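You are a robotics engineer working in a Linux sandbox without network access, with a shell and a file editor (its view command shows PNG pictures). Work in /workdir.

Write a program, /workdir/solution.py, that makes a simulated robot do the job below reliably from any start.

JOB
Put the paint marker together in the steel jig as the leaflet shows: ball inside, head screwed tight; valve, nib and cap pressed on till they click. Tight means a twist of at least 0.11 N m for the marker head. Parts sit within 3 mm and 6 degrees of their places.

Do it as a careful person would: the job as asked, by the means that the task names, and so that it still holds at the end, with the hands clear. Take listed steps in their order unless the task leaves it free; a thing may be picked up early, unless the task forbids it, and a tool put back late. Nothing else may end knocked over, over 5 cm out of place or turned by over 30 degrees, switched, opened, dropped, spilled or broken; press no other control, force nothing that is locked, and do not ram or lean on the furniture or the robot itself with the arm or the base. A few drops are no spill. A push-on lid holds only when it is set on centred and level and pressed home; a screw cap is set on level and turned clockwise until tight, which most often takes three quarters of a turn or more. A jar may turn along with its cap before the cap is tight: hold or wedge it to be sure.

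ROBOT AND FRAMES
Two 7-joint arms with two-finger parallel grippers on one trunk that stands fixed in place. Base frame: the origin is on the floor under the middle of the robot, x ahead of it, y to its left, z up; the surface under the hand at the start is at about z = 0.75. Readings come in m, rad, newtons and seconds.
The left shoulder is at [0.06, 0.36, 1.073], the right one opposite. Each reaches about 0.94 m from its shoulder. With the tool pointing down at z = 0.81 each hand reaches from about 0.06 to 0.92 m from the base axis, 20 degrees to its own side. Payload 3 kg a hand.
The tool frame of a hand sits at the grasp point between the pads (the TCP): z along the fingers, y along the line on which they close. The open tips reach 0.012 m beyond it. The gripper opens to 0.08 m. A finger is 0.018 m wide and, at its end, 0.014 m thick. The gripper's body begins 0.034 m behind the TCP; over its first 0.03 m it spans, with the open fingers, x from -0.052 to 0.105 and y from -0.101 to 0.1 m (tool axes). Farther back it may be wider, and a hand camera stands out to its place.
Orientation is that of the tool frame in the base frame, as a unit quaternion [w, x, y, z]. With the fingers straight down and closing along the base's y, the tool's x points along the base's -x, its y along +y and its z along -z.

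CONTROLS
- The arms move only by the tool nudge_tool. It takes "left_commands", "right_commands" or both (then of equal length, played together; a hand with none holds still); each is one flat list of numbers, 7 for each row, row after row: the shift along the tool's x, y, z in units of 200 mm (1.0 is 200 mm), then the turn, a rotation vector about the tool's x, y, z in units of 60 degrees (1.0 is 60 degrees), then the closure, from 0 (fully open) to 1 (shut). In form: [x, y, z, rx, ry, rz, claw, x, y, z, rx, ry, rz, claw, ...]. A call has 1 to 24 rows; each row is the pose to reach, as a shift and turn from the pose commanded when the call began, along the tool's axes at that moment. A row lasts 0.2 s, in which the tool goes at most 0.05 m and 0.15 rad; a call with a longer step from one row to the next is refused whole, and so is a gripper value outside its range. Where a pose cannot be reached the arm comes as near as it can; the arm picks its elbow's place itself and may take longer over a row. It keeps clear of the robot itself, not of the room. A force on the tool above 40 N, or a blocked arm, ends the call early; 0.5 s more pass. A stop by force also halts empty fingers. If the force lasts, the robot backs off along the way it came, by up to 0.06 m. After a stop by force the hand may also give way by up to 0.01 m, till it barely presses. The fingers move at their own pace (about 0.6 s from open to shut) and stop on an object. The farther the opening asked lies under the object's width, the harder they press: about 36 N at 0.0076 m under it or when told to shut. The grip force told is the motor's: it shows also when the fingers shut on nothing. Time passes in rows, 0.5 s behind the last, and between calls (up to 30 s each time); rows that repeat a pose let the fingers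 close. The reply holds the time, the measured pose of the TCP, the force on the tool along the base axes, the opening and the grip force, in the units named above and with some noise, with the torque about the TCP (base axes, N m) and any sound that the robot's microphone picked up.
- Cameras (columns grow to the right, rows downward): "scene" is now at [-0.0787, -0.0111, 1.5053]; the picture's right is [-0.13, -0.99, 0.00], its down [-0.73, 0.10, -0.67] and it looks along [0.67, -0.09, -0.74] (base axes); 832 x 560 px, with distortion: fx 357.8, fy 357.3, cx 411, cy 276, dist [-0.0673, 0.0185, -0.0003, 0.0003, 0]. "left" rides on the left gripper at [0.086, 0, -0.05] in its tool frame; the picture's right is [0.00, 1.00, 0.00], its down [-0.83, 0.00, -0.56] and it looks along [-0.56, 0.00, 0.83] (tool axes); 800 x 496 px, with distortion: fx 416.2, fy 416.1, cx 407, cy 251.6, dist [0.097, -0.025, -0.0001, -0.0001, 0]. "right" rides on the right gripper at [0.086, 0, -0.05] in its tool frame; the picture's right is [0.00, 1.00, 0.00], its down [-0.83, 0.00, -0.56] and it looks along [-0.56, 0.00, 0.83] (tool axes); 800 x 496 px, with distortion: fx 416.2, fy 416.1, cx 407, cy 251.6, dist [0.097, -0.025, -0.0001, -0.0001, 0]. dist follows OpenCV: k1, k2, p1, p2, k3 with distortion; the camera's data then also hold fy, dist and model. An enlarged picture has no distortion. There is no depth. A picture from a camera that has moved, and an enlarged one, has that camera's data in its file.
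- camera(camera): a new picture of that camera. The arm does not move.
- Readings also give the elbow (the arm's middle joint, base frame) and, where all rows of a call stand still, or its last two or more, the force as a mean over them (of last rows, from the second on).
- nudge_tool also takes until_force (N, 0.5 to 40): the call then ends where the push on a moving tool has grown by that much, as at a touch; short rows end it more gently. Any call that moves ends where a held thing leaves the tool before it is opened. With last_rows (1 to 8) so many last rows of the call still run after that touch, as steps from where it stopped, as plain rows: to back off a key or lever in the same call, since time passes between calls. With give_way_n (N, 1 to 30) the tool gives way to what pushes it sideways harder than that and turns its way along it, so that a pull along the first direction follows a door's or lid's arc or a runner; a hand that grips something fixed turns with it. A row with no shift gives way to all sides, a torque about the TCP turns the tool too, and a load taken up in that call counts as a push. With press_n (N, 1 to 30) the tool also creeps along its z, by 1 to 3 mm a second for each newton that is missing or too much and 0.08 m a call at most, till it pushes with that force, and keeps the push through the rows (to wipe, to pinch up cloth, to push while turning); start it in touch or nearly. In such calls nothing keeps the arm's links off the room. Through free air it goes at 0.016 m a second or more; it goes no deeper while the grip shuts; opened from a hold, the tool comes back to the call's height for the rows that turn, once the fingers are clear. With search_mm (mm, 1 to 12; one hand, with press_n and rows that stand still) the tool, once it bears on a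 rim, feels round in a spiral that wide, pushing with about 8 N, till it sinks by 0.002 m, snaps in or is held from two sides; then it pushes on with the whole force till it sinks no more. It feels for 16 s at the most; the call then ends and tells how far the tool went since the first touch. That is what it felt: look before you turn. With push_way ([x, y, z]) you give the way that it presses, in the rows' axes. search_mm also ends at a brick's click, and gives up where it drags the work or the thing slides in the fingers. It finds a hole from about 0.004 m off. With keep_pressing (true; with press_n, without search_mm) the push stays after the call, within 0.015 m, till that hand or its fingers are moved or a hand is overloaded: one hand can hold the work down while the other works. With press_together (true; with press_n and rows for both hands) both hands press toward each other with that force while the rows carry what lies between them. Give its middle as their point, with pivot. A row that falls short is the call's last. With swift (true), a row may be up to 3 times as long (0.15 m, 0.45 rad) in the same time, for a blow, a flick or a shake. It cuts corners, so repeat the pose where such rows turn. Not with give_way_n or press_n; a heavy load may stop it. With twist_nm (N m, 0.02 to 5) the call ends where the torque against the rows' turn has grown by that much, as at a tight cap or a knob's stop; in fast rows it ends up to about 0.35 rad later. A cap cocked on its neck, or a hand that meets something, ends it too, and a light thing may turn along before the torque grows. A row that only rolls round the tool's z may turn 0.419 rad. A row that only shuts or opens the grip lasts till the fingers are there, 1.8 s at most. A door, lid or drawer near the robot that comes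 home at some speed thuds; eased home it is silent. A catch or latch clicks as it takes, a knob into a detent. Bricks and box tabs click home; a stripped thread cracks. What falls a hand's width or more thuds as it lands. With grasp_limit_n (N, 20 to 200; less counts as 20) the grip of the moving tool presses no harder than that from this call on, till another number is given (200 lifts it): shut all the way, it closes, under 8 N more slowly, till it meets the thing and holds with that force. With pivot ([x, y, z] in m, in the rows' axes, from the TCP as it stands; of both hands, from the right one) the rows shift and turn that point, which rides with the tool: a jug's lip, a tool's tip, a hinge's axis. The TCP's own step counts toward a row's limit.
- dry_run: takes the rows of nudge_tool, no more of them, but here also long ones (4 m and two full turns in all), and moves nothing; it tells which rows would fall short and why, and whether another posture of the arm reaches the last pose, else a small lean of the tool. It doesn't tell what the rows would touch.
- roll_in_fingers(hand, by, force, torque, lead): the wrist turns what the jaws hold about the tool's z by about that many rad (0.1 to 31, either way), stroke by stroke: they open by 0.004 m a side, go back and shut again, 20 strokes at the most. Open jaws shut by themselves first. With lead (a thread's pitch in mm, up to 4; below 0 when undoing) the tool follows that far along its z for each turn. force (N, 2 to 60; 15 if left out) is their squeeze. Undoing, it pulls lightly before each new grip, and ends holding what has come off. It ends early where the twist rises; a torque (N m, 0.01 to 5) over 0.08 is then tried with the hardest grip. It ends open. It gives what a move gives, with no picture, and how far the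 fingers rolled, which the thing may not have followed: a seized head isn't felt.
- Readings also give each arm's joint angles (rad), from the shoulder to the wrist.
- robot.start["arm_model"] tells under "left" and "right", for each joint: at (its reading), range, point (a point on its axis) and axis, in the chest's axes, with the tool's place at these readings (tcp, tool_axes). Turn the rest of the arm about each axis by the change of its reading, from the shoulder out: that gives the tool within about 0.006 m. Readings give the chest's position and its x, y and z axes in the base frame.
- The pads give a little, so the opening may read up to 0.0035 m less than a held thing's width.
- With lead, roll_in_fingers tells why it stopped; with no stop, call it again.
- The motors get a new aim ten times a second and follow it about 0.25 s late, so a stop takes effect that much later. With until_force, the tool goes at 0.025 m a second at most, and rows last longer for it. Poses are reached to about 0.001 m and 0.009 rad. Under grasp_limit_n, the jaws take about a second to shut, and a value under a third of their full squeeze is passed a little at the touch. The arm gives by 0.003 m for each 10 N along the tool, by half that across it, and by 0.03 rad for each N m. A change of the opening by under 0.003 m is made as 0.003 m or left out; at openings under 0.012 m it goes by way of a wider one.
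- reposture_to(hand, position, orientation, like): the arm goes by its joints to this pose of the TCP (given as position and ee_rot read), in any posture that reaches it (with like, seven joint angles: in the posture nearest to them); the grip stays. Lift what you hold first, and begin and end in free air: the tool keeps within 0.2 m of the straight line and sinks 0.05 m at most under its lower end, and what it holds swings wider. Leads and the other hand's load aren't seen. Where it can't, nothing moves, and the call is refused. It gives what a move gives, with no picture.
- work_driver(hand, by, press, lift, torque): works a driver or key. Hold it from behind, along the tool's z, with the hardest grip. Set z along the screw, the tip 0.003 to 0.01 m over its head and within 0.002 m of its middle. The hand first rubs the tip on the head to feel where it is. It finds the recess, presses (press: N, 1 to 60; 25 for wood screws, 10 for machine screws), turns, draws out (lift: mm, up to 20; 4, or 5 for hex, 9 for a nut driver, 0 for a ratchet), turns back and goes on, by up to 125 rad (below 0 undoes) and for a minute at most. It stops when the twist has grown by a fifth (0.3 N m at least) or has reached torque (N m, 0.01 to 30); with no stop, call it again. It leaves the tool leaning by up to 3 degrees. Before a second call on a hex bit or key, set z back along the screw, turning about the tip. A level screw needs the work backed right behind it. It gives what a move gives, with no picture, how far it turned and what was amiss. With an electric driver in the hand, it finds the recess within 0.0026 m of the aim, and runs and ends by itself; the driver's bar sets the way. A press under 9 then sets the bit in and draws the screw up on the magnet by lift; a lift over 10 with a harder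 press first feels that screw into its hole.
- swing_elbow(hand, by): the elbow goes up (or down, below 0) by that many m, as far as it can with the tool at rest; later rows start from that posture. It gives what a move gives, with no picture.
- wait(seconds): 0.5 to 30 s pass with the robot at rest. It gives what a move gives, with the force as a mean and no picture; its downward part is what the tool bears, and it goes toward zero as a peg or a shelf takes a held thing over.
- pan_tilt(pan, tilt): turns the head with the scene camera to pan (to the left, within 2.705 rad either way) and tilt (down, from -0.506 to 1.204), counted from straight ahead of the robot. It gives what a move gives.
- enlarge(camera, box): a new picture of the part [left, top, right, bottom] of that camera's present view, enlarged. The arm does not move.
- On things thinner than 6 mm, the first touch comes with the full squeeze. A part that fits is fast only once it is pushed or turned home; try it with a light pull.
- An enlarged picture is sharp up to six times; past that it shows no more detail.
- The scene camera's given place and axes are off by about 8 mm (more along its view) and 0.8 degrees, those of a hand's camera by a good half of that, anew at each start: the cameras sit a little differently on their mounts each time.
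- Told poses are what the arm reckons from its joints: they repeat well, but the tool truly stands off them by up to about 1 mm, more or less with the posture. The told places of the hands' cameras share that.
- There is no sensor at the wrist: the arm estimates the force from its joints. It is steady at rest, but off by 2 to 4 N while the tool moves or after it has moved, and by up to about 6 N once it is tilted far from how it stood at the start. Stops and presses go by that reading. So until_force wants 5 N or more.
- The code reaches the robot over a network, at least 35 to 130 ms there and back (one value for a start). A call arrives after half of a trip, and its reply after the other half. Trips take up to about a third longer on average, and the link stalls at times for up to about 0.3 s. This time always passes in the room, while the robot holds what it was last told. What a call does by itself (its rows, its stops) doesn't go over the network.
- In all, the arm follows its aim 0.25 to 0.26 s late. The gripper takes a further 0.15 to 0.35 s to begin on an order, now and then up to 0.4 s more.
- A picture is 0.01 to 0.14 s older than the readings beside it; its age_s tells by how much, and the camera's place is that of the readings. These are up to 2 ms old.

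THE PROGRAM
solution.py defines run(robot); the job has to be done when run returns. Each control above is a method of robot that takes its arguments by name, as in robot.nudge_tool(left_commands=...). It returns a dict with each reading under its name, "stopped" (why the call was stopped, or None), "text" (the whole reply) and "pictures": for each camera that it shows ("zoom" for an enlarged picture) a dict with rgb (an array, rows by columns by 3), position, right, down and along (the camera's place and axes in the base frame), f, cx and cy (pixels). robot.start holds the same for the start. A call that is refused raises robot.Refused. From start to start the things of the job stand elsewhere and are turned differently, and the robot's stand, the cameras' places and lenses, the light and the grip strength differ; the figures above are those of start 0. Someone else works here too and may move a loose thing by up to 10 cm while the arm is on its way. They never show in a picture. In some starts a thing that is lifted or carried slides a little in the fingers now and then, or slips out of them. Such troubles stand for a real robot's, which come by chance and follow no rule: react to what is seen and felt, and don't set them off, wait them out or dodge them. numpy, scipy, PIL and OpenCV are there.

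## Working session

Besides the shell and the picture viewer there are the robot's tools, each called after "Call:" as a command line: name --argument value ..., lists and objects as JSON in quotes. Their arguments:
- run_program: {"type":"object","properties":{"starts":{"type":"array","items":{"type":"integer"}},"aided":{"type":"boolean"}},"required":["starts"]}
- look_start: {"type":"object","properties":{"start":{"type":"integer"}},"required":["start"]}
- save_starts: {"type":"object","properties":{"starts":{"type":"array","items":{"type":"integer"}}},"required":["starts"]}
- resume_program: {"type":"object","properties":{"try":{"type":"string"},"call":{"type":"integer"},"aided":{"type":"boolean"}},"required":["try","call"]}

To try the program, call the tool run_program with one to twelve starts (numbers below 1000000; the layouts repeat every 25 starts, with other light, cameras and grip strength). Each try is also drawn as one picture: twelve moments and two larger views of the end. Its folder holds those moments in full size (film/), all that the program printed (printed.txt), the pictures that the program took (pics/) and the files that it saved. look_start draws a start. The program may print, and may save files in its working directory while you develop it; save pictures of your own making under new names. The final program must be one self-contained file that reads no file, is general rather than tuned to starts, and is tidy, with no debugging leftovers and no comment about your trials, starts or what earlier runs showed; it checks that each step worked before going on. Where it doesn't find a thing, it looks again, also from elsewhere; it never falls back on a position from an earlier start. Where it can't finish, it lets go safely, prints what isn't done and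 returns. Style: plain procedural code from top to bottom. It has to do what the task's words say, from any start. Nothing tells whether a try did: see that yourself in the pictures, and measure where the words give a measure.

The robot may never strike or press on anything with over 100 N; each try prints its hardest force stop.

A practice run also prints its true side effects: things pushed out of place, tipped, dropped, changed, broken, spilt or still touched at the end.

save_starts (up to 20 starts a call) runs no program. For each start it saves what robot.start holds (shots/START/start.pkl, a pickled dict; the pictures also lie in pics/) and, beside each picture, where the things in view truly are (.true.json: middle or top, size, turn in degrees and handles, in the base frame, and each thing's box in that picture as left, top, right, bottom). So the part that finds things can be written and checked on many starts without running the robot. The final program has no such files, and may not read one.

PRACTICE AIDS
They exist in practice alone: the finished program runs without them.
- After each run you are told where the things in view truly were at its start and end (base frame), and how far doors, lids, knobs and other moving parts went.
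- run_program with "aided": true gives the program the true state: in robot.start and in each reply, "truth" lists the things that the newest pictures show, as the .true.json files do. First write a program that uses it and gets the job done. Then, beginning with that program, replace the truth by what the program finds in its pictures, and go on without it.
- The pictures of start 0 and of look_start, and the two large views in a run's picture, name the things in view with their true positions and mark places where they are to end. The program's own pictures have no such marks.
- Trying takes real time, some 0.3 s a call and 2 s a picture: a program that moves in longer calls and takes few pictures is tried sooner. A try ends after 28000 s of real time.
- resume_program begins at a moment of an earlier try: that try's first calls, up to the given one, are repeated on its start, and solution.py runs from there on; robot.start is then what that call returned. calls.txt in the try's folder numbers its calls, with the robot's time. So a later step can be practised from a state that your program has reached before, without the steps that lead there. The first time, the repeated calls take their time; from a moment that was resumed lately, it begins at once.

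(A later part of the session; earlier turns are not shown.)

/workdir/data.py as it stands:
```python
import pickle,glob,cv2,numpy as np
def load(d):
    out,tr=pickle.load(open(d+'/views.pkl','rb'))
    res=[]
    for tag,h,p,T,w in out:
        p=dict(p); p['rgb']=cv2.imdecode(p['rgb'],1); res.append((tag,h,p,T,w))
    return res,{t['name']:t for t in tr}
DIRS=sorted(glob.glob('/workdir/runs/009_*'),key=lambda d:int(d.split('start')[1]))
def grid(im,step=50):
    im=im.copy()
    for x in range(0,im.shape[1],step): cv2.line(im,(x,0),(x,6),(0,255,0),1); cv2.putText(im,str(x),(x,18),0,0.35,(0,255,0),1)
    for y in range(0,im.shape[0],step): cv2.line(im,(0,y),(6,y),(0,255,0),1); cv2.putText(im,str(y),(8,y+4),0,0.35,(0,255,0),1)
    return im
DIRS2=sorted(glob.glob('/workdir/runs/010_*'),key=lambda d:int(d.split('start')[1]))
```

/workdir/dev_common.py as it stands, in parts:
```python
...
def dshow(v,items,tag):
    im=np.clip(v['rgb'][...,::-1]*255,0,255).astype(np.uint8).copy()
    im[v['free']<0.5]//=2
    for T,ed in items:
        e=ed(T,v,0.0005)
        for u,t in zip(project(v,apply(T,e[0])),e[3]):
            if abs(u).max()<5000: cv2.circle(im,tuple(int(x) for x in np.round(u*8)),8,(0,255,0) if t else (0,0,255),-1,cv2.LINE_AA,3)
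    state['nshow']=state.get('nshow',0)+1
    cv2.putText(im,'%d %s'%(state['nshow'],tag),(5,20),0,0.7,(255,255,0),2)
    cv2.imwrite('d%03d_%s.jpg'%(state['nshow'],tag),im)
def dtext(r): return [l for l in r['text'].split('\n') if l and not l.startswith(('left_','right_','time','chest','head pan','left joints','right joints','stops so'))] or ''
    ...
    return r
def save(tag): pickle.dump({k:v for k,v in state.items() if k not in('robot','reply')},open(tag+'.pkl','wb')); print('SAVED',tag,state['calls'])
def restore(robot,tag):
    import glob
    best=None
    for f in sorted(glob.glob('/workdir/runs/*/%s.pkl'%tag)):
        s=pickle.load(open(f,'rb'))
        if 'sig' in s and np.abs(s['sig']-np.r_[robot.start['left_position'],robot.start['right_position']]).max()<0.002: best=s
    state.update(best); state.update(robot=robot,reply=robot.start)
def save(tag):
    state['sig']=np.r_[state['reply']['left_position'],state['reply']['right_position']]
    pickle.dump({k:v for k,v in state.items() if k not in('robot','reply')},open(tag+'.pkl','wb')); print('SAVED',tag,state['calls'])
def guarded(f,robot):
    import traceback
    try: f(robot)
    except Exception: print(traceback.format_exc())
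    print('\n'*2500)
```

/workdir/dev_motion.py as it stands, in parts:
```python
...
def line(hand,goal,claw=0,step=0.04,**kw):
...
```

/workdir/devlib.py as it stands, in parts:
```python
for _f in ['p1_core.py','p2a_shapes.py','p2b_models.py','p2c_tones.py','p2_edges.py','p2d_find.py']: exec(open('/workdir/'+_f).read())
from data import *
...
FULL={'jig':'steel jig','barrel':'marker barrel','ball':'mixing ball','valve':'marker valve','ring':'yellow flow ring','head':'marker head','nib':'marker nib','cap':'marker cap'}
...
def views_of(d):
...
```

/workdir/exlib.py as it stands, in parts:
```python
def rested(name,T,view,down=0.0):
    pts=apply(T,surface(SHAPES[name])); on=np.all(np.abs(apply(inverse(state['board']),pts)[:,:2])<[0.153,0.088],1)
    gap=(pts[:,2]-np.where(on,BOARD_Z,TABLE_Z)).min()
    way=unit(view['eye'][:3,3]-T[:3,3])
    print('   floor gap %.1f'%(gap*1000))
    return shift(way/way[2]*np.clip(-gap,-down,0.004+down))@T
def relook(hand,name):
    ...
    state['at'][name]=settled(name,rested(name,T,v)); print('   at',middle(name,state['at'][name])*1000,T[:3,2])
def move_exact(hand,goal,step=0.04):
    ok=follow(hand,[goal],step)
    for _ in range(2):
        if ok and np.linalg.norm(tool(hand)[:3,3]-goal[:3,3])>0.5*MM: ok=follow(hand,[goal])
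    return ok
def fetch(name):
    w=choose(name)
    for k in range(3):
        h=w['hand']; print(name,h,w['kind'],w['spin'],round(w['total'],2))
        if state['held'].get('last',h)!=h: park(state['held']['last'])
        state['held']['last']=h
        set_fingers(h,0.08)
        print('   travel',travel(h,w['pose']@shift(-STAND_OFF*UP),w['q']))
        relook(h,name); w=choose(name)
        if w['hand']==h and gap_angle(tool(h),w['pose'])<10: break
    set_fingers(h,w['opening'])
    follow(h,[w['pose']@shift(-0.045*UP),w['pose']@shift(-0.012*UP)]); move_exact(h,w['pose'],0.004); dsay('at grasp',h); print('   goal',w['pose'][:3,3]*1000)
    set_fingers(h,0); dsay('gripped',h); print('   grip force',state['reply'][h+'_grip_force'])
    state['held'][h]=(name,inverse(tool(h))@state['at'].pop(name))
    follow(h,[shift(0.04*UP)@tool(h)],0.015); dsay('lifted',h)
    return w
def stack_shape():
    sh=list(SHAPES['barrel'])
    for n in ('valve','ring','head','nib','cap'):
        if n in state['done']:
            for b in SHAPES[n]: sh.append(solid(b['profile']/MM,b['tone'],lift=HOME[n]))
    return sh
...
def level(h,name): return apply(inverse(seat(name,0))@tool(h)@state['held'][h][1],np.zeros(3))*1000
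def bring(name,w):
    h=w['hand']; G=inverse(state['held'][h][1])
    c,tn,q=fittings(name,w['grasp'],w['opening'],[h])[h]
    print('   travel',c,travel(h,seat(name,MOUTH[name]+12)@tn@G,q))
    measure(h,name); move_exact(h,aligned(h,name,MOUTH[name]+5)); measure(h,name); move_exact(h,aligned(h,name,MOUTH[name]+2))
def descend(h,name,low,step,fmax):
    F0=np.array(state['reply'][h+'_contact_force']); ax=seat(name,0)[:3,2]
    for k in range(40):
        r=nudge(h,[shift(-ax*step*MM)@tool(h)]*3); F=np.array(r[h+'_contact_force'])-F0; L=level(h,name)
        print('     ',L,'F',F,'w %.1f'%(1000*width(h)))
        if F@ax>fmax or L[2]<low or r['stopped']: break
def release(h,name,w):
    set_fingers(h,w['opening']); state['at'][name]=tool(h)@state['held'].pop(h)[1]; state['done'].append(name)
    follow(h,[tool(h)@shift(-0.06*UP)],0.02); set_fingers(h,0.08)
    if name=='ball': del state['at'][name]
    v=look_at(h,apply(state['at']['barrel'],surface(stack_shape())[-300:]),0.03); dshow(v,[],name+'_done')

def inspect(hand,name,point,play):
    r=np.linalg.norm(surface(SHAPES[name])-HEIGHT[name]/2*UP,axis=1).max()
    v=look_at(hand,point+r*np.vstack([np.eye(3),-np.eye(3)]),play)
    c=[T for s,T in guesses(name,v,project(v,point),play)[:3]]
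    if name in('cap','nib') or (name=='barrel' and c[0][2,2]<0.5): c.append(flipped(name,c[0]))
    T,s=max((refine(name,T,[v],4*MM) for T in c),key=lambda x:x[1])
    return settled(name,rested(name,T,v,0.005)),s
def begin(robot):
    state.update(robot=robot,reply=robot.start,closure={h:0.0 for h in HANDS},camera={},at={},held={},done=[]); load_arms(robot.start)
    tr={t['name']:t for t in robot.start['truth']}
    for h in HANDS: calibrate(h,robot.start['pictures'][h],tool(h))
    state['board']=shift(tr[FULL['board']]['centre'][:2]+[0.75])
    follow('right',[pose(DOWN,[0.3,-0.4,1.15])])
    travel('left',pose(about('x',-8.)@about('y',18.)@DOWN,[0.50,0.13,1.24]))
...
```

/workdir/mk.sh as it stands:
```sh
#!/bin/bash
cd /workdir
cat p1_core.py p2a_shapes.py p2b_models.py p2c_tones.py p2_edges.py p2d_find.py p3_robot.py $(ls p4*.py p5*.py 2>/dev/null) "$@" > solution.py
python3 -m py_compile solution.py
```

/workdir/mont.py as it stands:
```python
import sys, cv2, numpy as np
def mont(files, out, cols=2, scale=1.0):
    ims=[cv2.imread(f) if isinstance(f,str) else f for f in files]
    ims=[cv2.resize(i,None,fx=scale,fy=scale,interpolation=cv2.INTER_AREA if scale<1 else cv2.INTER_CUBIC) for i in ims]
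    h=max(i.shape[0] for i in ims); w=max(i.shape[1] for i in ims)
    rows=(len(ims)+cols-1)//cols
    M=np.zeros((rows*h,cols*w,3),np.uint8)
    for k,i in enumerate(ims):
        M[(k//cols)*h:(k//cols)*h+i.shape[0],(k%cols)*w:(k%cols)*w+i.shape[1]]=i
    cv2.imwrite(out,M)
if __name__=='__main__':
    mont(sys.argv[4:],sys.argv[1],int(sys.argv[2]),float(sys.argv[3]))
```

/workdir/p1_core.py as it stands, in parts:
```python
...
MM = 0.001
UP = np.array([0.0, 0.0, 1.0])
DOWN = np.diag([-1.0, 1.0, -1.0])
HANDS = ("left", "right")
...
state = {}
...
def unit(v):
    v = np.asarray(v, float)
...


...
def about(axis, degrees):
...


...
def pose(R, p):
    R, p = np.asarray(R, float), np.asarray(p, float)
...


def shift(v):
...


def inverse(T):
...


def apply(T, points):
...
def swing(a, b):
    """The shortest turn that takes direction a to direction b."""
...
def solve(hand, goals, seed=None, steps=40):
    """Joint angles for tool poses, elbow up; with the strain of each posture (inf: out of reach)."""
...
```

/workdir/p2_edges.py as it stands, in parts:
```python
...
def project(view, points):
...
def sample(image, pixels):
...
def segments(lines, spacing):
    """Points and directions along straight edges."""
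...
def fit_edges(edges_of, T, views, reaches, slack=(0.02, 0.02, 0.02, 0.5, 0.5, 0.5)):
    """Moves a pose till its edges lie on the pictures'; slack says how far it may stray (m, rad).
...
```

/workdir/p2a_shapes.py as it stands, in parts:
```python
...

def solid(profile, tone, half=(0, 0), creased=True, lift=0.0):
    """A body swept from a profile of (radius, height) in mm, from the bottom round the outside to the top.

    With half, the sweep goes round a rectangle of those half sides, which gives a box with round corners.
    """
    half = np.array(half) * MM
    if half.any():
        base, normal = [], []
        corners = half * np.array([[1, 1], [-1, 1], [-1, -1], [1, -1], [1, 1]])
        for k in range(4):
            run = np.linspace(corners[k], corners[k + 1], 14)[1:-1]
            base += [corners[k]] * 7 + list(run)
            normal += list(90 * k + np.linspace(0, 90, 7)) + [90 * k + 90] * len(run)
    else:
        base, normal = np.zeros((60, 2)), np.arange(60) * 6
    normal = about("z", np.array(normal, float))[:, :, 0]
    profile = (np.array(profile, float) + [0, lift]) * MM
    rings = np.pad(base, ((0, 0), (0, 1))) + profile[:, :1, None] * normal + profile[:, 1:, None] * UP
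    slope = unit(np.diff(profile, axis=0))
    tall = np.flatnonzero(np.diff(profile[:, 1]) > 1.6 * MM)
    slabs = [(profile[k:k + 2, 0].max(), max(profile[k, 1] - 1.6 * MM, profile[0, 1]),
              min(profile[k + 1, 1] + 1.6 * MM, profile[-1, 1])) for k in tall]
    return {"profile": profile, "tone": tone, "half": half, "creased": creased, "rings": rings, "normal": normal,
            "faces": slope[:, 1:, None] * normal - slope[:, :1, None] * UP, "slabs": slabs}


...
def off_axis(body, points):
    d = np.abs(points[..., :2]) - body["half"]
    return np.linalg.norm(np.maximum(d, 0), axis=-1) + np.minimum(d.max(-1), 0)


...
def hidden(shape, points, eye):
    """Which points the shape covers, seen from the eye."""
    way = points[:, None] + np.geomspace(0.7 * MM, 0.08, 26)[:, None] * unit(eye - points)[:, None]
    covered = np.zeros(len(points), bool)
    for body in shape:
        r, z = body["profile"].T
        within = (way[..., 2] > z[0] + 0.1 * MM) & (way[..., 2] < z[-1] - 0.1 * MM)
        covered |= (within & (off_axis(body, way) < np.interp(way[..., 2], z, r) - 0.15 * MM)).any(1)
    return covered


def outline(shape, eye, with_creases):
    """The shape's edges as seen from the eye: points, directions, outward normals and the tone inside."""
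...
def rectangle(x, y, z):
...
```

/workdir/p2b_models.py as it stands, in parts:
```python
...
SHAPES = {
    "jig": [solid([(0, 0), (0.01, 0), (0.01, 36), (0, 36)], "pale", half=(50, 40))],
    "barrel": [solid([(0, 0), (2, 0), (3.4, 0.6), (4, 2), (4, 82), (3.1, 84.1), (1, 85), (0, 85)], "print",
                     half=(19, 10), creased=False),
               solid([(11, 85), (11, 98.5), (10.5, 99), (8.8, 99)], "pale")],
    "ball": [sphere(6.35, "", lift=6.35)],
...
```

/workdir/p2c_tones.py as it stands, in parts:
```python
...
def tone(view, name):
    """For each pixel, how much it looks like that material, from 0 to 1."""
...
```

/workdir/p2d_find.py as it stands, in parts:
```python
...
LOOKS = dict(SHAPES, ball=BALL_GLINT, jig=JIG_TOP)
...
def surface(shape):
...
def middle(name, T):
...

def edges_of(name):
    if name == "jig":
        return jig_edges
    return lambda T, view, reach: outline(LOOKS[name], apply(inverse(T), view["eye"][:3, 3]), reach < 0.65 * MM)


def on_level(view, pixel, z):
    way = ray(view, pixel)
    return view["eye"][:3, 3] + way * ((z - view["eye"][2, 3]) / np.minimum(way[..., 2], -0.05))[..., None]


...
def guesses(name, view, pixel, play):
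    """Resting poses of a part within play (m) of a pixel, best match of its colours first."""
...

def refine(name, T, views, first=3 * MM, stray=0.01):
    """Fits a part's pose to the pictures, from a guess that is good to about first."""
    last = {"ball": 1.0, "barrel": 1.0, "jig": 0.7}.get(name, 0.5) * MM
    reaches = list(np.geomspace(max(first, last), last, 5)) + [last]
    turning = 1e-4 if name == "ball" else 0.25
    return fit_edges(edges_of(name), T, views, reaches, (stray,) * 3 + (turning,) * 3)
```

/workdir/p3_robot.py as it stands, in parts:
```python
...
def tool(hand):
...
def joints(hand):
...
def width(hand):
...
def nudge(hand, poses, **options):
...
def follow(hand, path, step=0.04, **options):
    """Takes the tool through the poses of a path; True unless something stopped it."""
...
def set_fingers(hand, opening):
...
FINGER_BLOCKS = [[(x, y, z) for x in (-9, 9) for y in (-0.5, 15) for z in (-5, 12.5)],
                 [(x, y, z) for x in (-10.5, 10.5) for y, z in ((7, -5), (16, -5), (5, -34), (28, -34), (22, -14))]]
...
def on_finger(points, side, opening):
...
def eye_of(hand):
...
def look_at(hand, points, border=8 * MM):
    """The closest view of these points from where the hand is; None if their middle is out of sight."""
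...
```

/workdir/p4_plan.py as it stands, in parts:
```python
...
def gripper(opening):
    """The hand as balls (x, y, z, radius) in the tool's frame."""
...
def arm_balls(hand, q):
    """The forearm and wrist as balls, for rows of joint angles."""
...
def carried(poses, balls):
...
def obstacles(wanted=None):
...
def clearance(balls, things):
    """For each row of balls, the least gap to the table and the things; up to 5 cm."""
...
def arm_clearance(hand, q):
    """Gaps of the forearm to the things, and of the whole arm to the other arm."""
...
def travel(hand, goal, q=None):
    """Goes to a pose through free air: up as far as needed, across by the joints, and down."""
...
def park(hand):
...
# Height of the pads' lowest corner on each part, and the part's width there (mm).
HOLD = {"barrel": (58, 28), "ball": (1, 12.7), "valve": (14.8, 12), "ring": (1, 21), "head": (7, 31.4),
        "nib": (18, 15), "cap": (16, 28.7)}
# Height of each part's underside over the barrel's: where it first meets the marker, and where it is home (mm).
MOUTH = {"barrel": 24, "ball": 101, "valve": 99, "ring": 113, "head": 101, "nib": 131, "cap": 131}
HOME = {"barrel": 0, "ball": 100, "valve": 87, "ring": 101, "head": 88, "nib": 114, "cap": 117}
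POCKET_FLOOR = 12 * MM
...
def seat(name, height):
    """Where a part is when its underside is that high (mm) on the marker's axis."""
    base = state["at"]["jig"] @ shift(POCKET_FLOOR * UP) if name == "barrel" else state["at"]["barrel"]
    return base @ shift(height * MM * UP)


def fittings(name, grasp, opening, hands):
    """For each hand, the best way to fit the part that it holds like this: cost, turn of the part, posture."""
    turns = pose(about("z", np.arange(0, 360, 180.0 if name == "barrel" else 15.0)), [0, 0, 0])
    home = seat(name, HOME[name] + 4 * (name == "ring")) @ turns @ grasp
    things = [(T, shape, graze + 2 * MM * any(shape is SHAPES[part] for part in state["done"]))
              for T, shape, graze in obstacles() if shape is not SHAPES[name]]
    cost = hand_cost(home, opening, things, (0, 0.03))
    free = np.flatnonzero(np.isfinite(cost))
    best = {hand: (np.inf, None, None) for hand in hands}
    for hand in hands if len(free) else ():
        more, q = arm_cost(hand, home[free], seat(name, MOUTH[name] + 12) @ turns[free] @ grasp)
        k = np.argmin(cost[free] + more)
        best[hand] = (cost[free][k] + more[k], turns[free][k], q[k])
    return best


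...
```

View /workdir/tmp/m1.png

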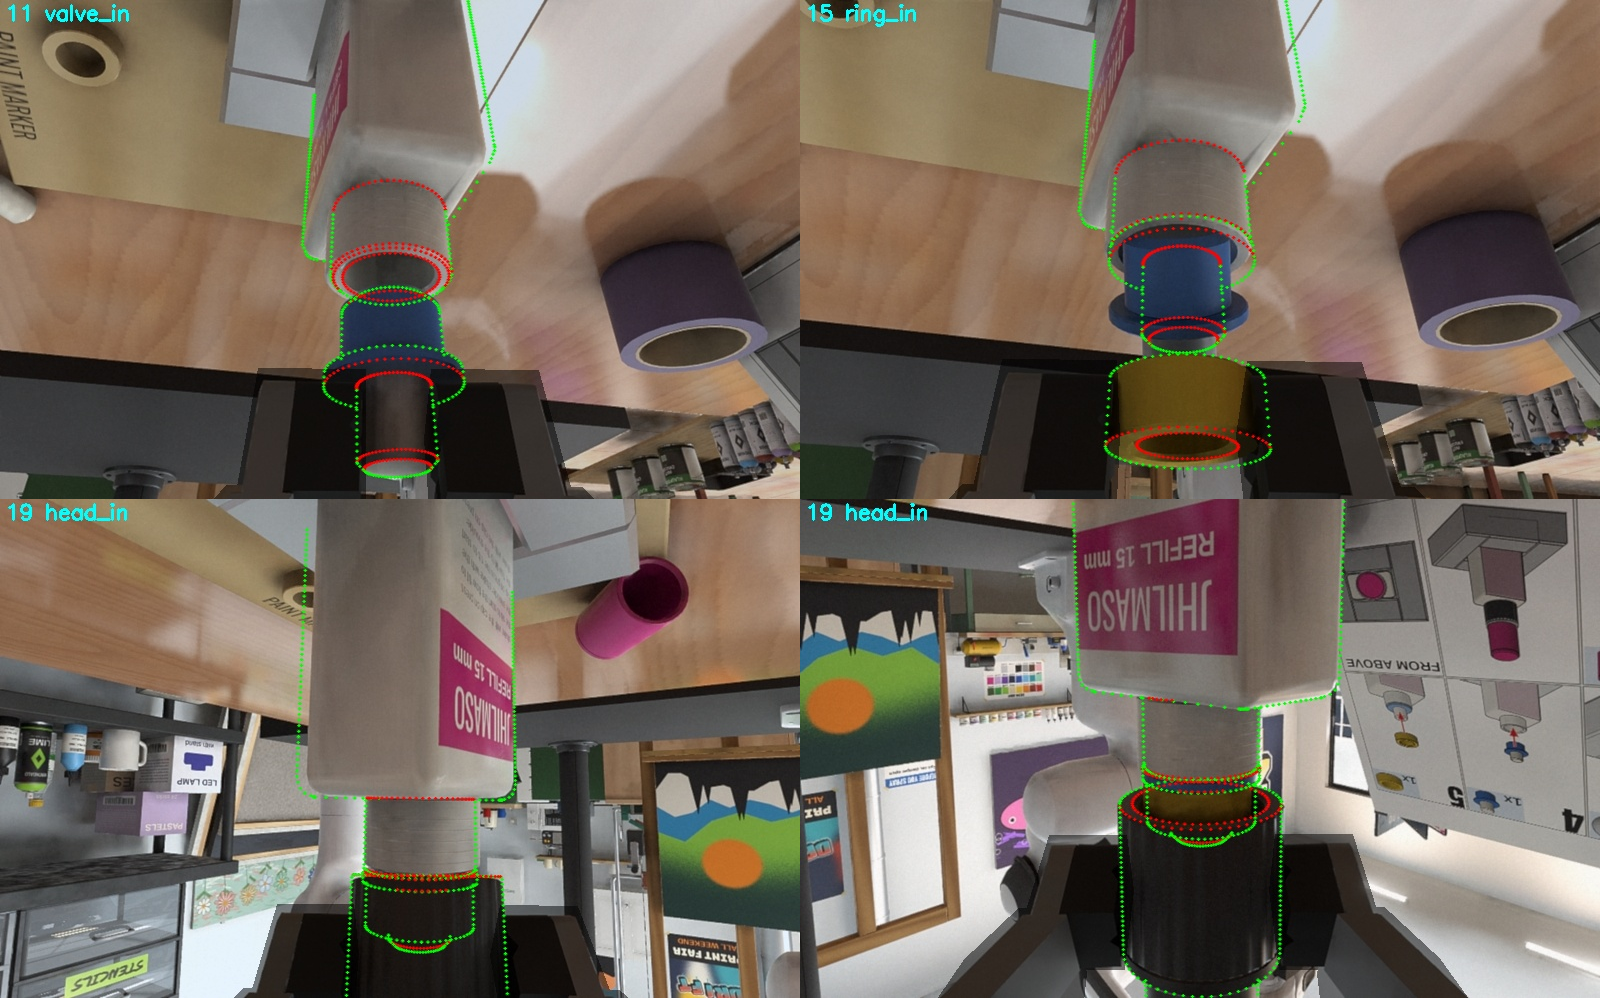

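```bash
cd /workdir
python3 - <<'EOF'
s=open('p2a_shapes.py').read()
a=s.index('def solid'); b=s.index('    slope = unit')
s=s[:a]+'''def solid(profile, tone, half=(0, 0), creased=True, lift=0.0):
    """A body swept from a profile of (radius, height) in mm, from the bottom round the outside to the top.

    With half, the sweep goes round a rectangle of those half sides, which gives a box with chamfered corners.
    """
    half = np.array(half) * MM
    if half.any():
        base, push, normal = [], [], []
        corners = half * np.array([[1, 1], [-1, 1], [-1, -1], [1, -1], [1, 1]])
        for k in range(4):
            run = np.linspace(corners[k], corners[k + 1], 14)[1:-1]
            base += [corners[k]] * 4 + list(run)
            push += [90 * k] * 2 + [90 * k + 90] * (2 + len(run))
            normal += [90 * k, 90 * k + 45, 90 * k + 45] + [90 * k + 90] * (1 + len(run))
    else:
        base, push, normal = np.zeros((60, 2)), np.arange(60) * 6, np.arange(60) * 6
    push, normal = (about("z", np.array(degrees, float))[:, :, 0] for degrees in (push, normal))
    profile = (np.array(profile, float) + [0, lift]) * MM
    rings = np.pad(base, ((0, 0), (0, 1))) + profile[:, :1, None] * push + profile[:, 1:, None] * UP
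'''+s[b:]
s=s.replace('''    return np.linalg.norm(np.maximum(d, 0), axis=-1) + np.minimum(d.max(-1), 0)
''','''    return np.linalg.norm(np.maximum(d, 0), axis=-1) + np.minimum(d.max(-1), 0)
''')
s=s.replace('''        covered |= (within & (off_axis(body, way) < np.interp(way[..., 2], z, r) - 0.15 * MM)).any(1)''','''        out = np.maximum(np.abs(way[..., :2]) - body["half"], 0).sum(-1) if body["half"].any() else off_axis(body, way)
        covered |= (within & (out < np.interp(way[..., 2], z, r) - 0.15 * MM)).any(1)''')
open('p2a_shapes.py','w').write(s)
EOF
cat > t10.py <<'EOF'
from devlib import *
import json
items=[]
for d in DIRS2:
    V,t=views_of(d); vs=[v for h in HANDS for v in V.get((FULL['barrel'],h),[])]; P=np.array(t[FULL['barrel']]['centre'])
    g=guesses('barrel',vs[0],project(vs[0],P),0.012); T,s=refine('barrel',g[0][1],vs,4*MM)
    items+=[(T,v,P) for v in vs]
def shape(c,ct,cb,w=23,d=14,H=85,r=11,top=99): return [solid([(0,0),(c-cb+0.001,0),(c,cb),(c,H-ct),(c-ct+0.001,H),(0,H)],'print',half=(w-c,d-c),creased=False),solid([(r,H),(r,top),(8.8,top)],'pale')]
for c in (2,2.5,3,3.5,4,5):
  for ct in (1,2,3,4):
    if ct>c: continue
    LOOKS['barrel']=shape(c,ct,ct); S=[];Z=[]
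    for T,v,P in items:
        T1,s=fit_edges(edges_of('barrel'),T,[v],[0.002,0.001,0.0007,0.0005,0.0005]); S.append(s); Z.append((middle('barrel',T1)-P)@unit(P-v['eye'][:3,3])*1000)
    print(c,ct,'%.3f'%np.mean(S),'depth %.2f +- %.2f'%(np.mean(Z),np.std(Z)))
EOF
python3 t10.py; python3 - <<'EOF'
import cv2,glob
from mont import mont
fs=sorted(glob.glob('/workdir/runs/015_start22/pics/*.png')); print([f.split('/')[-1] for f in fs][-22:])
EOF
```

```text
2 1 0.478 depth 1.11 +- 2.86
2 2 0.523 depth 2.17 +- 2.99
2.5 1 0.487 depth 0.62 +- 2.82
2.5 2 0.507 depth 1.52 +- 2.46
3 1 0.488 depth 0.61 +- 3.37
3 2 0.515 depth 1.11 +- 2.66
3 3 0.548 depth 0.33 +- 2.34
3.5 1 0.468 depth 0.96 +- 2.55
3.5 2 0.502 depth 0.68 +- 2.20
3.5 3 0.522 depth -0.33 +- 2.38
4 1 0.457 depth 0.14 +- 2.82
4 2 0.479 depth -0.35 +- 2.49
4 3 0.492 depth -1.28 +- 2.66
4 4 0.525 depth -3.93 +- 3.04
5 1 0.422 depth -1.30 +- 3.80
5 2 0.455 depth -1.67 +- 3.69
5 3 0.464 depth -3.60 +- 3.40
5 4 0.464 depth -4.98 +- 4.00
['027_zoom.png', '028_zoom.png', '039_zoom.png', '054_zoom.png', '057_zoom.png', '070_zoom.png', '077_zoom.png', '091_zoom.png', '093_zoom.png', '103_zoom.png', '106_zoom.png', '121_zoom.png', '124_zoom.png', '155_zoom.png', '159_zoom.png', '171_zoom.png', '173_zoom.png', '193_zoom.png', '198_zoom.png', '212_zoom.png', '216_zoom.png', '235_zoom.png']
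```

```bash
cd /workdir; r=runs/015_start22/pics; python3 mont.py tmp/m1.png 2 1 $r/039_zoom.png $r/070_zoom.png $r/124_zoom.png $r/235_zoom.png; cat $r/124_zoom.json
```

```text
{"position": [0.6668, 0.0598, 0.95], "right": [0.6982, -0.7159, -0.0082], "down": [-0.5806, -0.5728, 0.5786], "along": [-0.4189, -0.3992, -0.8156], "f": 732.4, "cx": 394.9, "cy": 155.1, "age_s": 0.018}
```

View /workdir/tmp/m1.png

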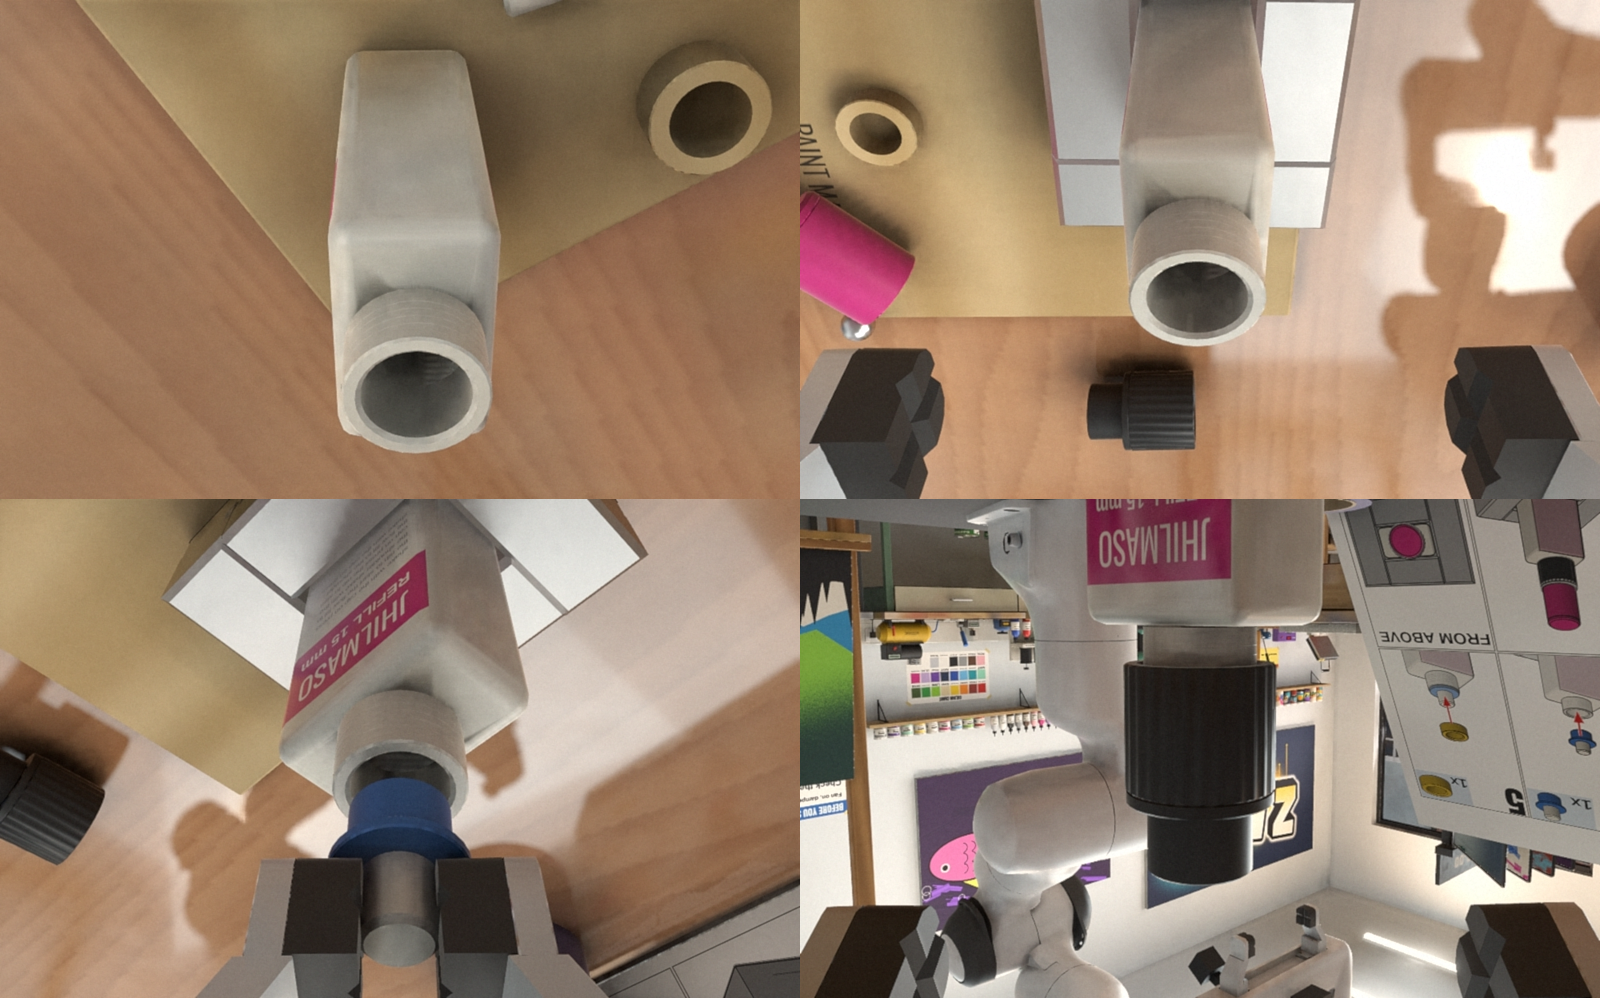

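```bash
cd /workdir; cat > t11.py <<'EOF'
from devlib import *
LOOKS['barrel']=[solid([(0,0),(0.001,0),(3,3),(3,82),(0.001,85),(0,85)],'print',half=(20,11),creased=False),solid([(11,85),(11,99),(8.8,99)],'pale')]
ims=[]
for d in DIRS2:
    V,t=views_of(d); vs=[v for h in HANDS for v in V.get((FULL['barrel'],h),[])]; P=np.array(t[FULL['barrel']]['centre'])
    g=guesses('barrel',vs[0],project(vs[0],P),0.012); T,s=refine('barrel',g[0][1],vs,4*MM)
    for v in vs:
        T1,s=fit_edges(edges_of('barrel'),T,[v],[0.002,0.001,0.0007,0.0005,0.0005],(0.001,)*3+(0.01,)*3)
        e=unit(apply(inverse(T1),v['eye'][:3,3]))
        if abs(e[1])<0.6: continue
        X,Z=np.meshgrid(np.arange(-25,25,0.2),np.arange(100,0,-0.2))
        u=project(v,apply(T1,np.stack([X,np.full_like(X,14*np.sign(e[1])),Z],-1)*MM)); im=sample(v['rgb'],u); pk=sample(tone(v,'pink'),u)
        pk=(im[...,0]>1.5*im[...,1])&(im[...,2]>im[...,1])&(abs(X)<22)
        cx=np.flatnonzero(pk.mean(0)>0.08); cz=np.flatnonzero(pk.mean(1)>0.15)
        print(d[-2:],e,X[0,cx[[0,-1]]],Z[cz[[0,-1]],0]); ims.append(np.clip(im[...,::-1]*255,0,255).astype(np.uint8))
mont(ims[:7],'tmp/m1.png',7)
EOF
python3 t11.py
```

```text
28 [-0.55  0.8   0.22] [-21.2  20.2] [76.4 54.6]
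28 [-0.3   0.91 -0.28] [-20.6  20.6] [76.  54.2]
28 [-0.61  0.77 -0.17] [-21.2  20.2] [76.2 54.4]
28 [-0.39  0.92  0.09] [-20.8  20.6] [76.6 54.8]
32 [-0.65 -0.67  0.37] [-21.8   1. ] [76.8 53.8]
32 [-0.76 -0.62 -0.19] [-21.8   1.2] [74. 50.]
32 [-0.58 -0.82  0.03] [-21.8  -1.2] [74.8 52. ]
```

View /workdir/tmp/m1.png

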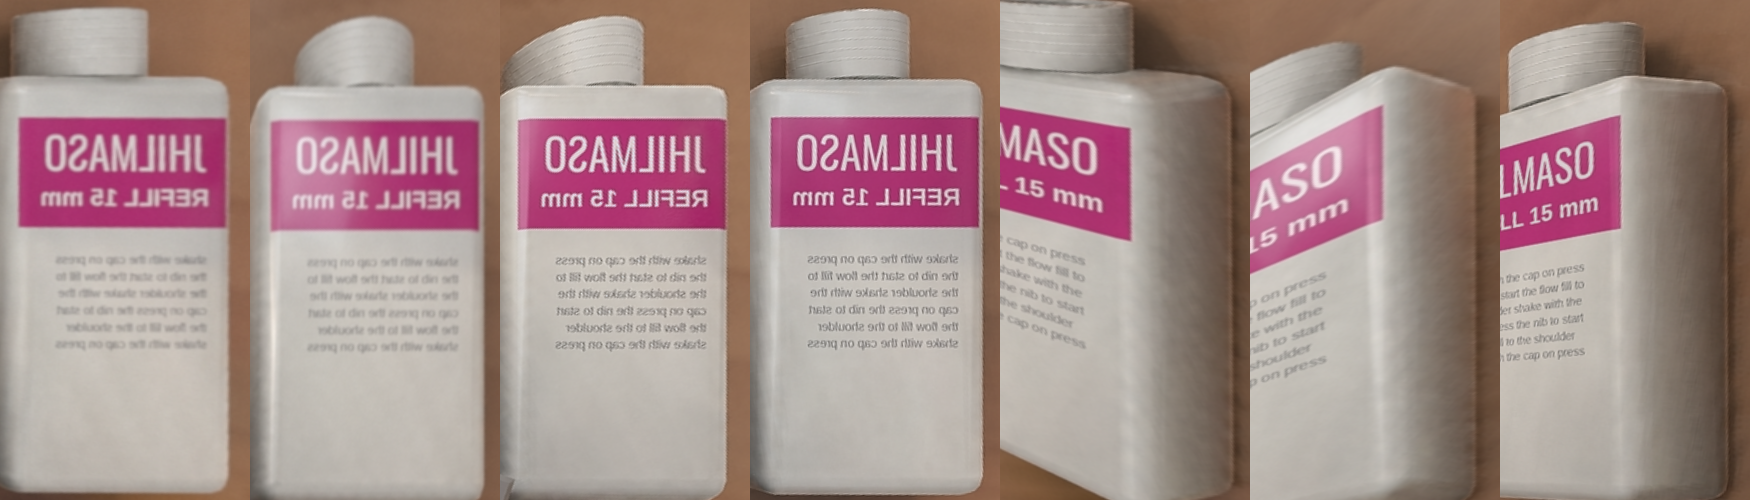

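```bash
cd /workdir; python3 - <<'EOF'
s=open('p2b_models.py').read()
a=s.index('    "barrel"'); b=s.index('    "ball"')
s=s[:a]+'''    "barrel": [solid([(0, 0), (0.01, 0), (3, 3), (3, 82), (0.01, 85), (0, 85)], "print", half=(20, 11), creased=False),
               solid([(11, 85), (11, 98.4), (10.4, 99), (9.2, 99)], "pale")],
'''+s[b:]
open('p2b_models.py','w').write(s)
s=open('p2d_find.py').read()
a=s.index('def edges_of'); b=s.index('def on_level')
s=s[:a]+'''def label_edges(eye):
    """The border of the pink label on the side of the barrel that faces the eye."""
    side = np.sign(eye[1])
    lines = np.array(rectangle(20.7, 11, 14))[:, :, [0, 2, 1]] * [1, side, 1] + [0, 0, 65.35]
    points, along, outward, tones = segments(lines * MM, 1.5 * MM)
    seen = unit(eye - points)[:, 1] * side > 0.2
    return points[seen], along[seen], (points - points.mean(0))[seen], np.full(seen.sum(), "pink")


def edges_of(name):
    def edges(T, view, reach):
        eye = apply(inverse(T), view["eye"][:3, 3])
        found = outline(LOOKS[name], eye, reach < 0.65 * MM)
        if name in ("barrel", "marker"):
            found = [np.concatenate(pair) for pair in zip(found, label_edges(eye))]
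        return [column[found[0][:, 2] > 0.04] for column in found] if name == "marker" else found
    return jig_edges if name == "jig" else edges


'''+s[b:]
a=s.index('def refine')
s=s[:a]+'''def refine(name, T, views, first=3 * MM, stray=0.01, turning=0.25):
    """Fits a part's pose to the pictures, from a guess that is good to about first."""
    last = {"ball": 1.0, "jig": 0.7}.get(name, 0.5) * MM
    reaches = list(np.geomspace(max(first, last), last, 5)) + [last]
    return fit_edges(edges_of(name), T, views, reaches, (stray,) * 3 + (1e-4 if name == "ball" else turning,) * 3)
'''
open('p2d_find.py','w').write(s)

s=open('p4_plan.py').read()
s=s.replace('''    base = state["at"]["jig"] @ shift(POCKET_FLOOR * UP) if name == "barrel" else state["at"]["barrel"]''','''    base = state["at"]["jig"] @ shift(POCKET_FLOOR * UP) if name == "barrel" else state["at"]["marker"]''')
s=s.replace('''    things = [(T, shape, graze + 2 * MM * any(shape is SHAPES[part] for part in state["done"]))
              for T, shape, graze in obstacles() if shape is not SHAPES[name]]''','''    things = [thing for thing in obstacles("marker") if thing[1] is not SHAPES[name]]''')
s=s.replace('"head": 101, "nib": 131, "cap": 131}','"head": 110, "nib": 135, "cap": 150}').replace('"head": 88, "nib": 114, "cap": 117}','"head": 92.7, "nib": 118, "cap": 120}')
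open('p4_plan.py','w').write(s)
EOF
cat > p5_fit.py <<'EOF'


# --------------------------------------------------------- lining a part up

def other(hand):
    return HANDS[1 - HANDS.index(hand)]


def force(hand):
    return np.array(state["reply"][hand + "_contact_force"])


def held_pose(hand):
    return tool(hand) @ state["held"][hand][1]


def stack(name):
    """Adds a part to the model of the marker."""
    bodies = [solid(body["profile"] / MM, body["tone"], body["half"] / MM, body["creased"], HOME[name])
              for body in SHAPES[name]]
    SHAPES["marker"] = LOOKS["marker"] = bodies if name == "barrel" else SHAPES["marker"] + bodies


def masked(view, blocks, border):
    """The view without the outlines of these sets of points, widened by border (m)."""
    free = view["free"].copy()
    for points in blocks:
        outer = cv2.convexHull(np.round(project(view, points)).astype(np.int32))
        reach = border * view["f"] / np.linalg.norm(points.mean(0) - view["eye"][:3, 3])
        cv2.polylines(cv2.fillConvexPoly(free, outer, 0), [outer], True, 0, max(1, int(2 * reach)))
    return dict(view, free=free)


def watch(hand, point):
    """Sets the other hand where its camera sees the point from another side than this hand's does."""
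    watcher = other(hand)
    azimuth, rise = (a.ravel() for a in np.meshgrid(np.arange(0, 360, 12.0), [14.0, 24.0, 34.0]))
    out = (about("z", azimuth) @ about("y", -rise))[:, :, 0]
    R = about("z", azimuth + 180) @ about("y", rise - 44) @ DOWN
    poses = pose(R, point + 0.36 * out - R @ state["camera"][watcher]["mount"][:3, 3])
    own = eye_of(hand)[:3, 3] - point
    apart = np.abs((azimuth - np.degrees(np.arctan2(own[1], own[0])) + 90) % 180 - 90)
    q, strain = solve(watcher, poses)
    sight = np.pad(point + np.linspace(0.035, 0.35, 32)[:, None] * out[:, None], ((0, 0), (0, 0), (0, 1)))
    balls = np.vstack([carried(tool(hand)[None], gripper(width(hand)))[0], arm_balls(hand, joints(hand)[None])[0]])
    open_way = (np.linalg.norm(sight[:, :, None, :3] - balls[:, :3], axis=3) - balls[:, 3]).min((1, 2))
    gap = np.minimum(clearance(carried(poses, gripper(0.08)), obstacles()), arm_clearance(watcher, q))
    cost = strain + ((apart - 60) / 25) ** 2 + np.abs(rise - 24) / 30 + 2 * np.maximum(0, 1 - open_way / 0.02)
    cost[(gap < 0.035) | (open_way < 4 * MM) | (clearance(sight, obstacles()) < 4 * MM) | (apart < 25)] = np.inf
    k = np.argmin(cost)
    return np.isfinite(cost[k]) and travel(watcher, poses[k], q[k])


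def sighting(hand, viewer):
    """The poses of the held part and of what takes it, as one camera sees them, and how sure that is."""
    name, part = state["held"][hand][0], held_pose(hand)
    target = "jig" if name == "barrel" else "marker"
    base, body = state["at"][target], apply(part, surface(SHAPES[name]))
    around = apply(base, surface(LOOKS[target]))
    if target == "marker":
        around = np.vstack([apply(base, np.mean(label_edges(UP + [0, 1, 0])[0], 0) * UP), around[around[:, 2] > base[2, 3] + 0.08]])
    view = look_at(viewer, np.vstack([body, around]), 4 * MM)
    if view is None:
        return part, base, 0.0
    near = np.sign(apply(inverse(tool(hand)), view["eye"][:3, 3])[1])
    fingers = [apply(tool(hand), on_finger(block, near, width(hand))) for block in FINGER_BLOCKS] * (viewer != hand)
    seen, sure = refine(target, base, [masked(view, fingers + [body], 2.5 * MM)], 4 * MM, 4 * MM, 0.012)
    drift = apply(seen @ inverse(base), part[:3, 3]) - part[:3, 3]
    view = masked(view, [points + drift for points in fingers], 1.0 * MM)
    part, surer = refine(name, shift(drift * (viewer != hand)) @ part, [view], 3 * MM, 3 * MM, 0.06)
    dshow(view, [(part, edges_of(name)), (seen, edges_of(target))], name + '_' + viewer); print('      sight', viewer, '%.2f %.2f' % (sure, surer), drift * 1000, (part[:3, 3] - apply(seen, MOUTH[name] * MM * UP)) * 1000, np.degrees(part[:3, 2] - seen[:3, 2]))  #DEV
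    return part, seen, min(sure, surer)


def weight(way, along):
    """Trust in a measure that is good across a line of sight, and only that share of it along the line."""
    return np.eye(3) - (1 - along) * np.outer(unit(way), unit(way))


def measure(hand, watched):
    """Brings the held part's pose in the hand and the marker's up to date, from one or both cameras."""
    name = state["held"][hand][0]
    part, base, sure = sighting(hand, hand)
    state["at"]["jig" if name == "barrel" else "marker"] = base
    state["held"][hand] = (name, inverse(tool(hand)) @ part)
    if watched:
        part_seen, base_seen, sure = sighting(hand, other(hand))
        if sure > 0.25:
            own, side = (part[:3, 3] - eye_of(viewer)[:3, 3] for viewer in (hand, other(hand)))
            moved = base @ inverse(base_seen) @ part_seen
            place = np.linalg.solve(weight(own, 0.02) + weight(side, 0.0),
                                    weight(side, 0.0) @ (moved[:3, 3] - part[:3, 3]))
            flat = [1, 1, 0]
            lean = np.linalg.solve(weight(own * flat, 0.03) + weight(side * flat, 0.03),
                                   weight(side * flat, 0.03) @ (moved[:3, 2] - part[:3, 2]))
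            print('      fused', place * 1000, np.degrees(lean))  #DEV
            part = pose(swing(part[:3, 2], part[:3, 2] + lean) @ part[:3, :3], part[:3, 3] + place)
            state["held"][hand] = (name, inverse(tool(hand)) @ part)


def lined_up(hand, height):
    """The tool's pose at which the held part stands on the marker's axis with its underside that high (mm)."""
    name, in_hand = state["held"][hand]
    part, goal = held_pose(hand), seat(name, height)
    R = swing(part[:3, 2], goal[:3, 2]) @ part[:3, :3]
    if name == "barrel":
        R = goal[:3, :3] @ about("z", 180.0 * (part[:3, 0] @ goal[:3, 0] < 0))
    return pose(R, goal[:3, 3]) @ inverse(in_hand)


def offset(hand):
    """Where the held part's underside is, in mm from the foot of the marker's axis."""
    return apply(inverse(seat(state["held"][hand][0], 0)), held_pose(hand)[:3, 3]) / MM


def move_exactly(hand, goal, step=0.04):
    arrived = follow(hand, [goal], step)
    for _ in range(2):
        if arrived and np.linalg.norm(tool(hand)[:3, 3] - goal[:3, 3]) > 0.45 * MM:
            arrived = follow(hand, [goal])
    return arrived
EOF
python3 - <<'EOF'
s=open('/workdir/dev_common.py').read()
s=s.replace("    state['nshow']=state.get('nshow',0)+1\n","""    state['nshow']=state.get('nshow',0)+1
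    pickle.dump(dict(rgb=cv2.imencode('.png',np.clip(v['rgb']*170,0,255).astype(np.uint8))[1],free=cv2.imencode('.png',v['free'].astype(np.uint8))[1],eye=v['eye'],f=v['f'],centre=v['centre'],poses=[T for T,e in items],tools={h:tool(h) for h in HANDS},widths={h:width(h) for h in HANDS},at=state['at'],held=state['held'],board=state.get('board')),open('v%03d_%s.pkl'%(state['nshow'],tag),'wb'))
""")
s=s.replace("    state.update(best); state.update(robot=robot,reply=robot.start)\n","""    state.update(best); state.update(robot=robot,reply=robot.start); HOME.update(state.get('HOME',{}))
    for n in state['done']:
        if n!='ball': stack(n)
""").replace("def save(tag):\n    state['sig']","def save(tag):\n    state['HOME']={n:HOME[n] for n in state['done']}\n    state['sig']")
open('/workdir/dev_common.py','w').write(s)
s=open('/workdir/exlib.py').read()
a=s.index('def move_exact'); b=s.index('def fetch'); s=s[:a]+s[b:]
a=s.index('def stack_shape'); b=s.index('def inspect')
s=s[:a]+'''def bring(name,w):
    h=w['hand']; G=inverse(state['held'][h][1])
    c,tn,q=fittings(name,w['grasp'],w['opening'],[h])[h]
    print('   travel',c,travel(h,seat(name,MOUTH[name]+25)@tn@G,q))
    if name!='ball':
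        measure(h,False); move_exactly(h,lined_up(h,MOUTH[name]+7))
        ok=watch(h,held_pose(h)[:3,3]); print('   watch',ok)
        measure(h,ok); move_exactly(h,lined_up(h,MOUTH[name]+4)); measure(h,ok)
    move_exactly(h,lined_up(h,MOUTH[name]+2))
def descend(h,name,low,step,fmax):
    F0=force(h); ax=seat(name,0)[:3,2]; out=[]
    for k in range(50):
        F=force(h)-F0; lat=F-ax*(F@ax); L=offset(h)
        if F@ax<3 and np.linalg.norm(lat)<3: c=-0.5*seat(name,0)[:3,:2]@L[:2]*MM
        else: c=unit(lat)*max(0,np.linalg.norm(lat)-1.5)*0.25*MM
        r=nudge(h,[shift(c-ax*step*MM)@tool(h)]*3); F=force(h)-F0; L=offset(h)
        print('      %.1f %.1f %.1f  F %.0f %.0f %.1f'%(*L,*F))
        if F@ax>fmax or L[2]<low or r['stopped'] or 'snap' in r['text'] or 'click' in r['text']: break
def release(h,name,w):
    T=held_pose(h); set_fingers(h,w['opening']); state['held'].pop(h); state['done'].append(name)
    if name=='barrel': state['at']['marker']=T
    if name!='ball': stack(name)
    follow(h,[tool(h)@shift(-0.06*UP)],0.02); set_fingers(h,0.08)
    photo(name)
def photo(name):
    for g in HANDS:
        v=look_at(g,apply(state['at']['marker'],[[0,0,0.07],[0,0,0.17]]),0.01)
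        if v:
            B,s=refine('marker',state['at']['marker'],[v],3*MM,4*MM,0.012); dshow(v,[(B,edges_of('marker'))],name+'_done'); print('   done',g,s)
'''+s[b:]
s=s.replace('move_exact(','move_exactly(').replace("""        if state['held'].get('last',h)!=h: park(state['held']['last'])
        state['held']['last']=h
""","").replace("def fetch(name):\n","def fetch(name):\n    for g in HANDS:\n        if tool(g)[2,3]<1.1: park(g)\n")
s=s.replace("    return shift(way/way[2]","    return shift(way/way[2]").replace("    print('   floor gap %.1f'%(gap*1000))\n","    if not down: print('   floor gap %.1f'%(gap*1000))\n")
open('/workdir/exlib.py','w').write(s)
EOF
cat > ex4.py <<'EOF'
def main(robot):
    begin(robot)
    for name,low,step,fmax in (('barrel',-4,4,6),('ball',102,1,5),('valve',80,2.5,30),('ring',98,2.5,6),('head',85,2.5,6)):
        w=fetch(name); bring(name,w); descend(w['hand'],name,low,step,fmax); release(w['hand'],name,w); save(name)
def run(robot): guarded(main,robot)
EOF
./mk.sh dev_common.py exlib.py ex4.py
```

```text
(no output)
```

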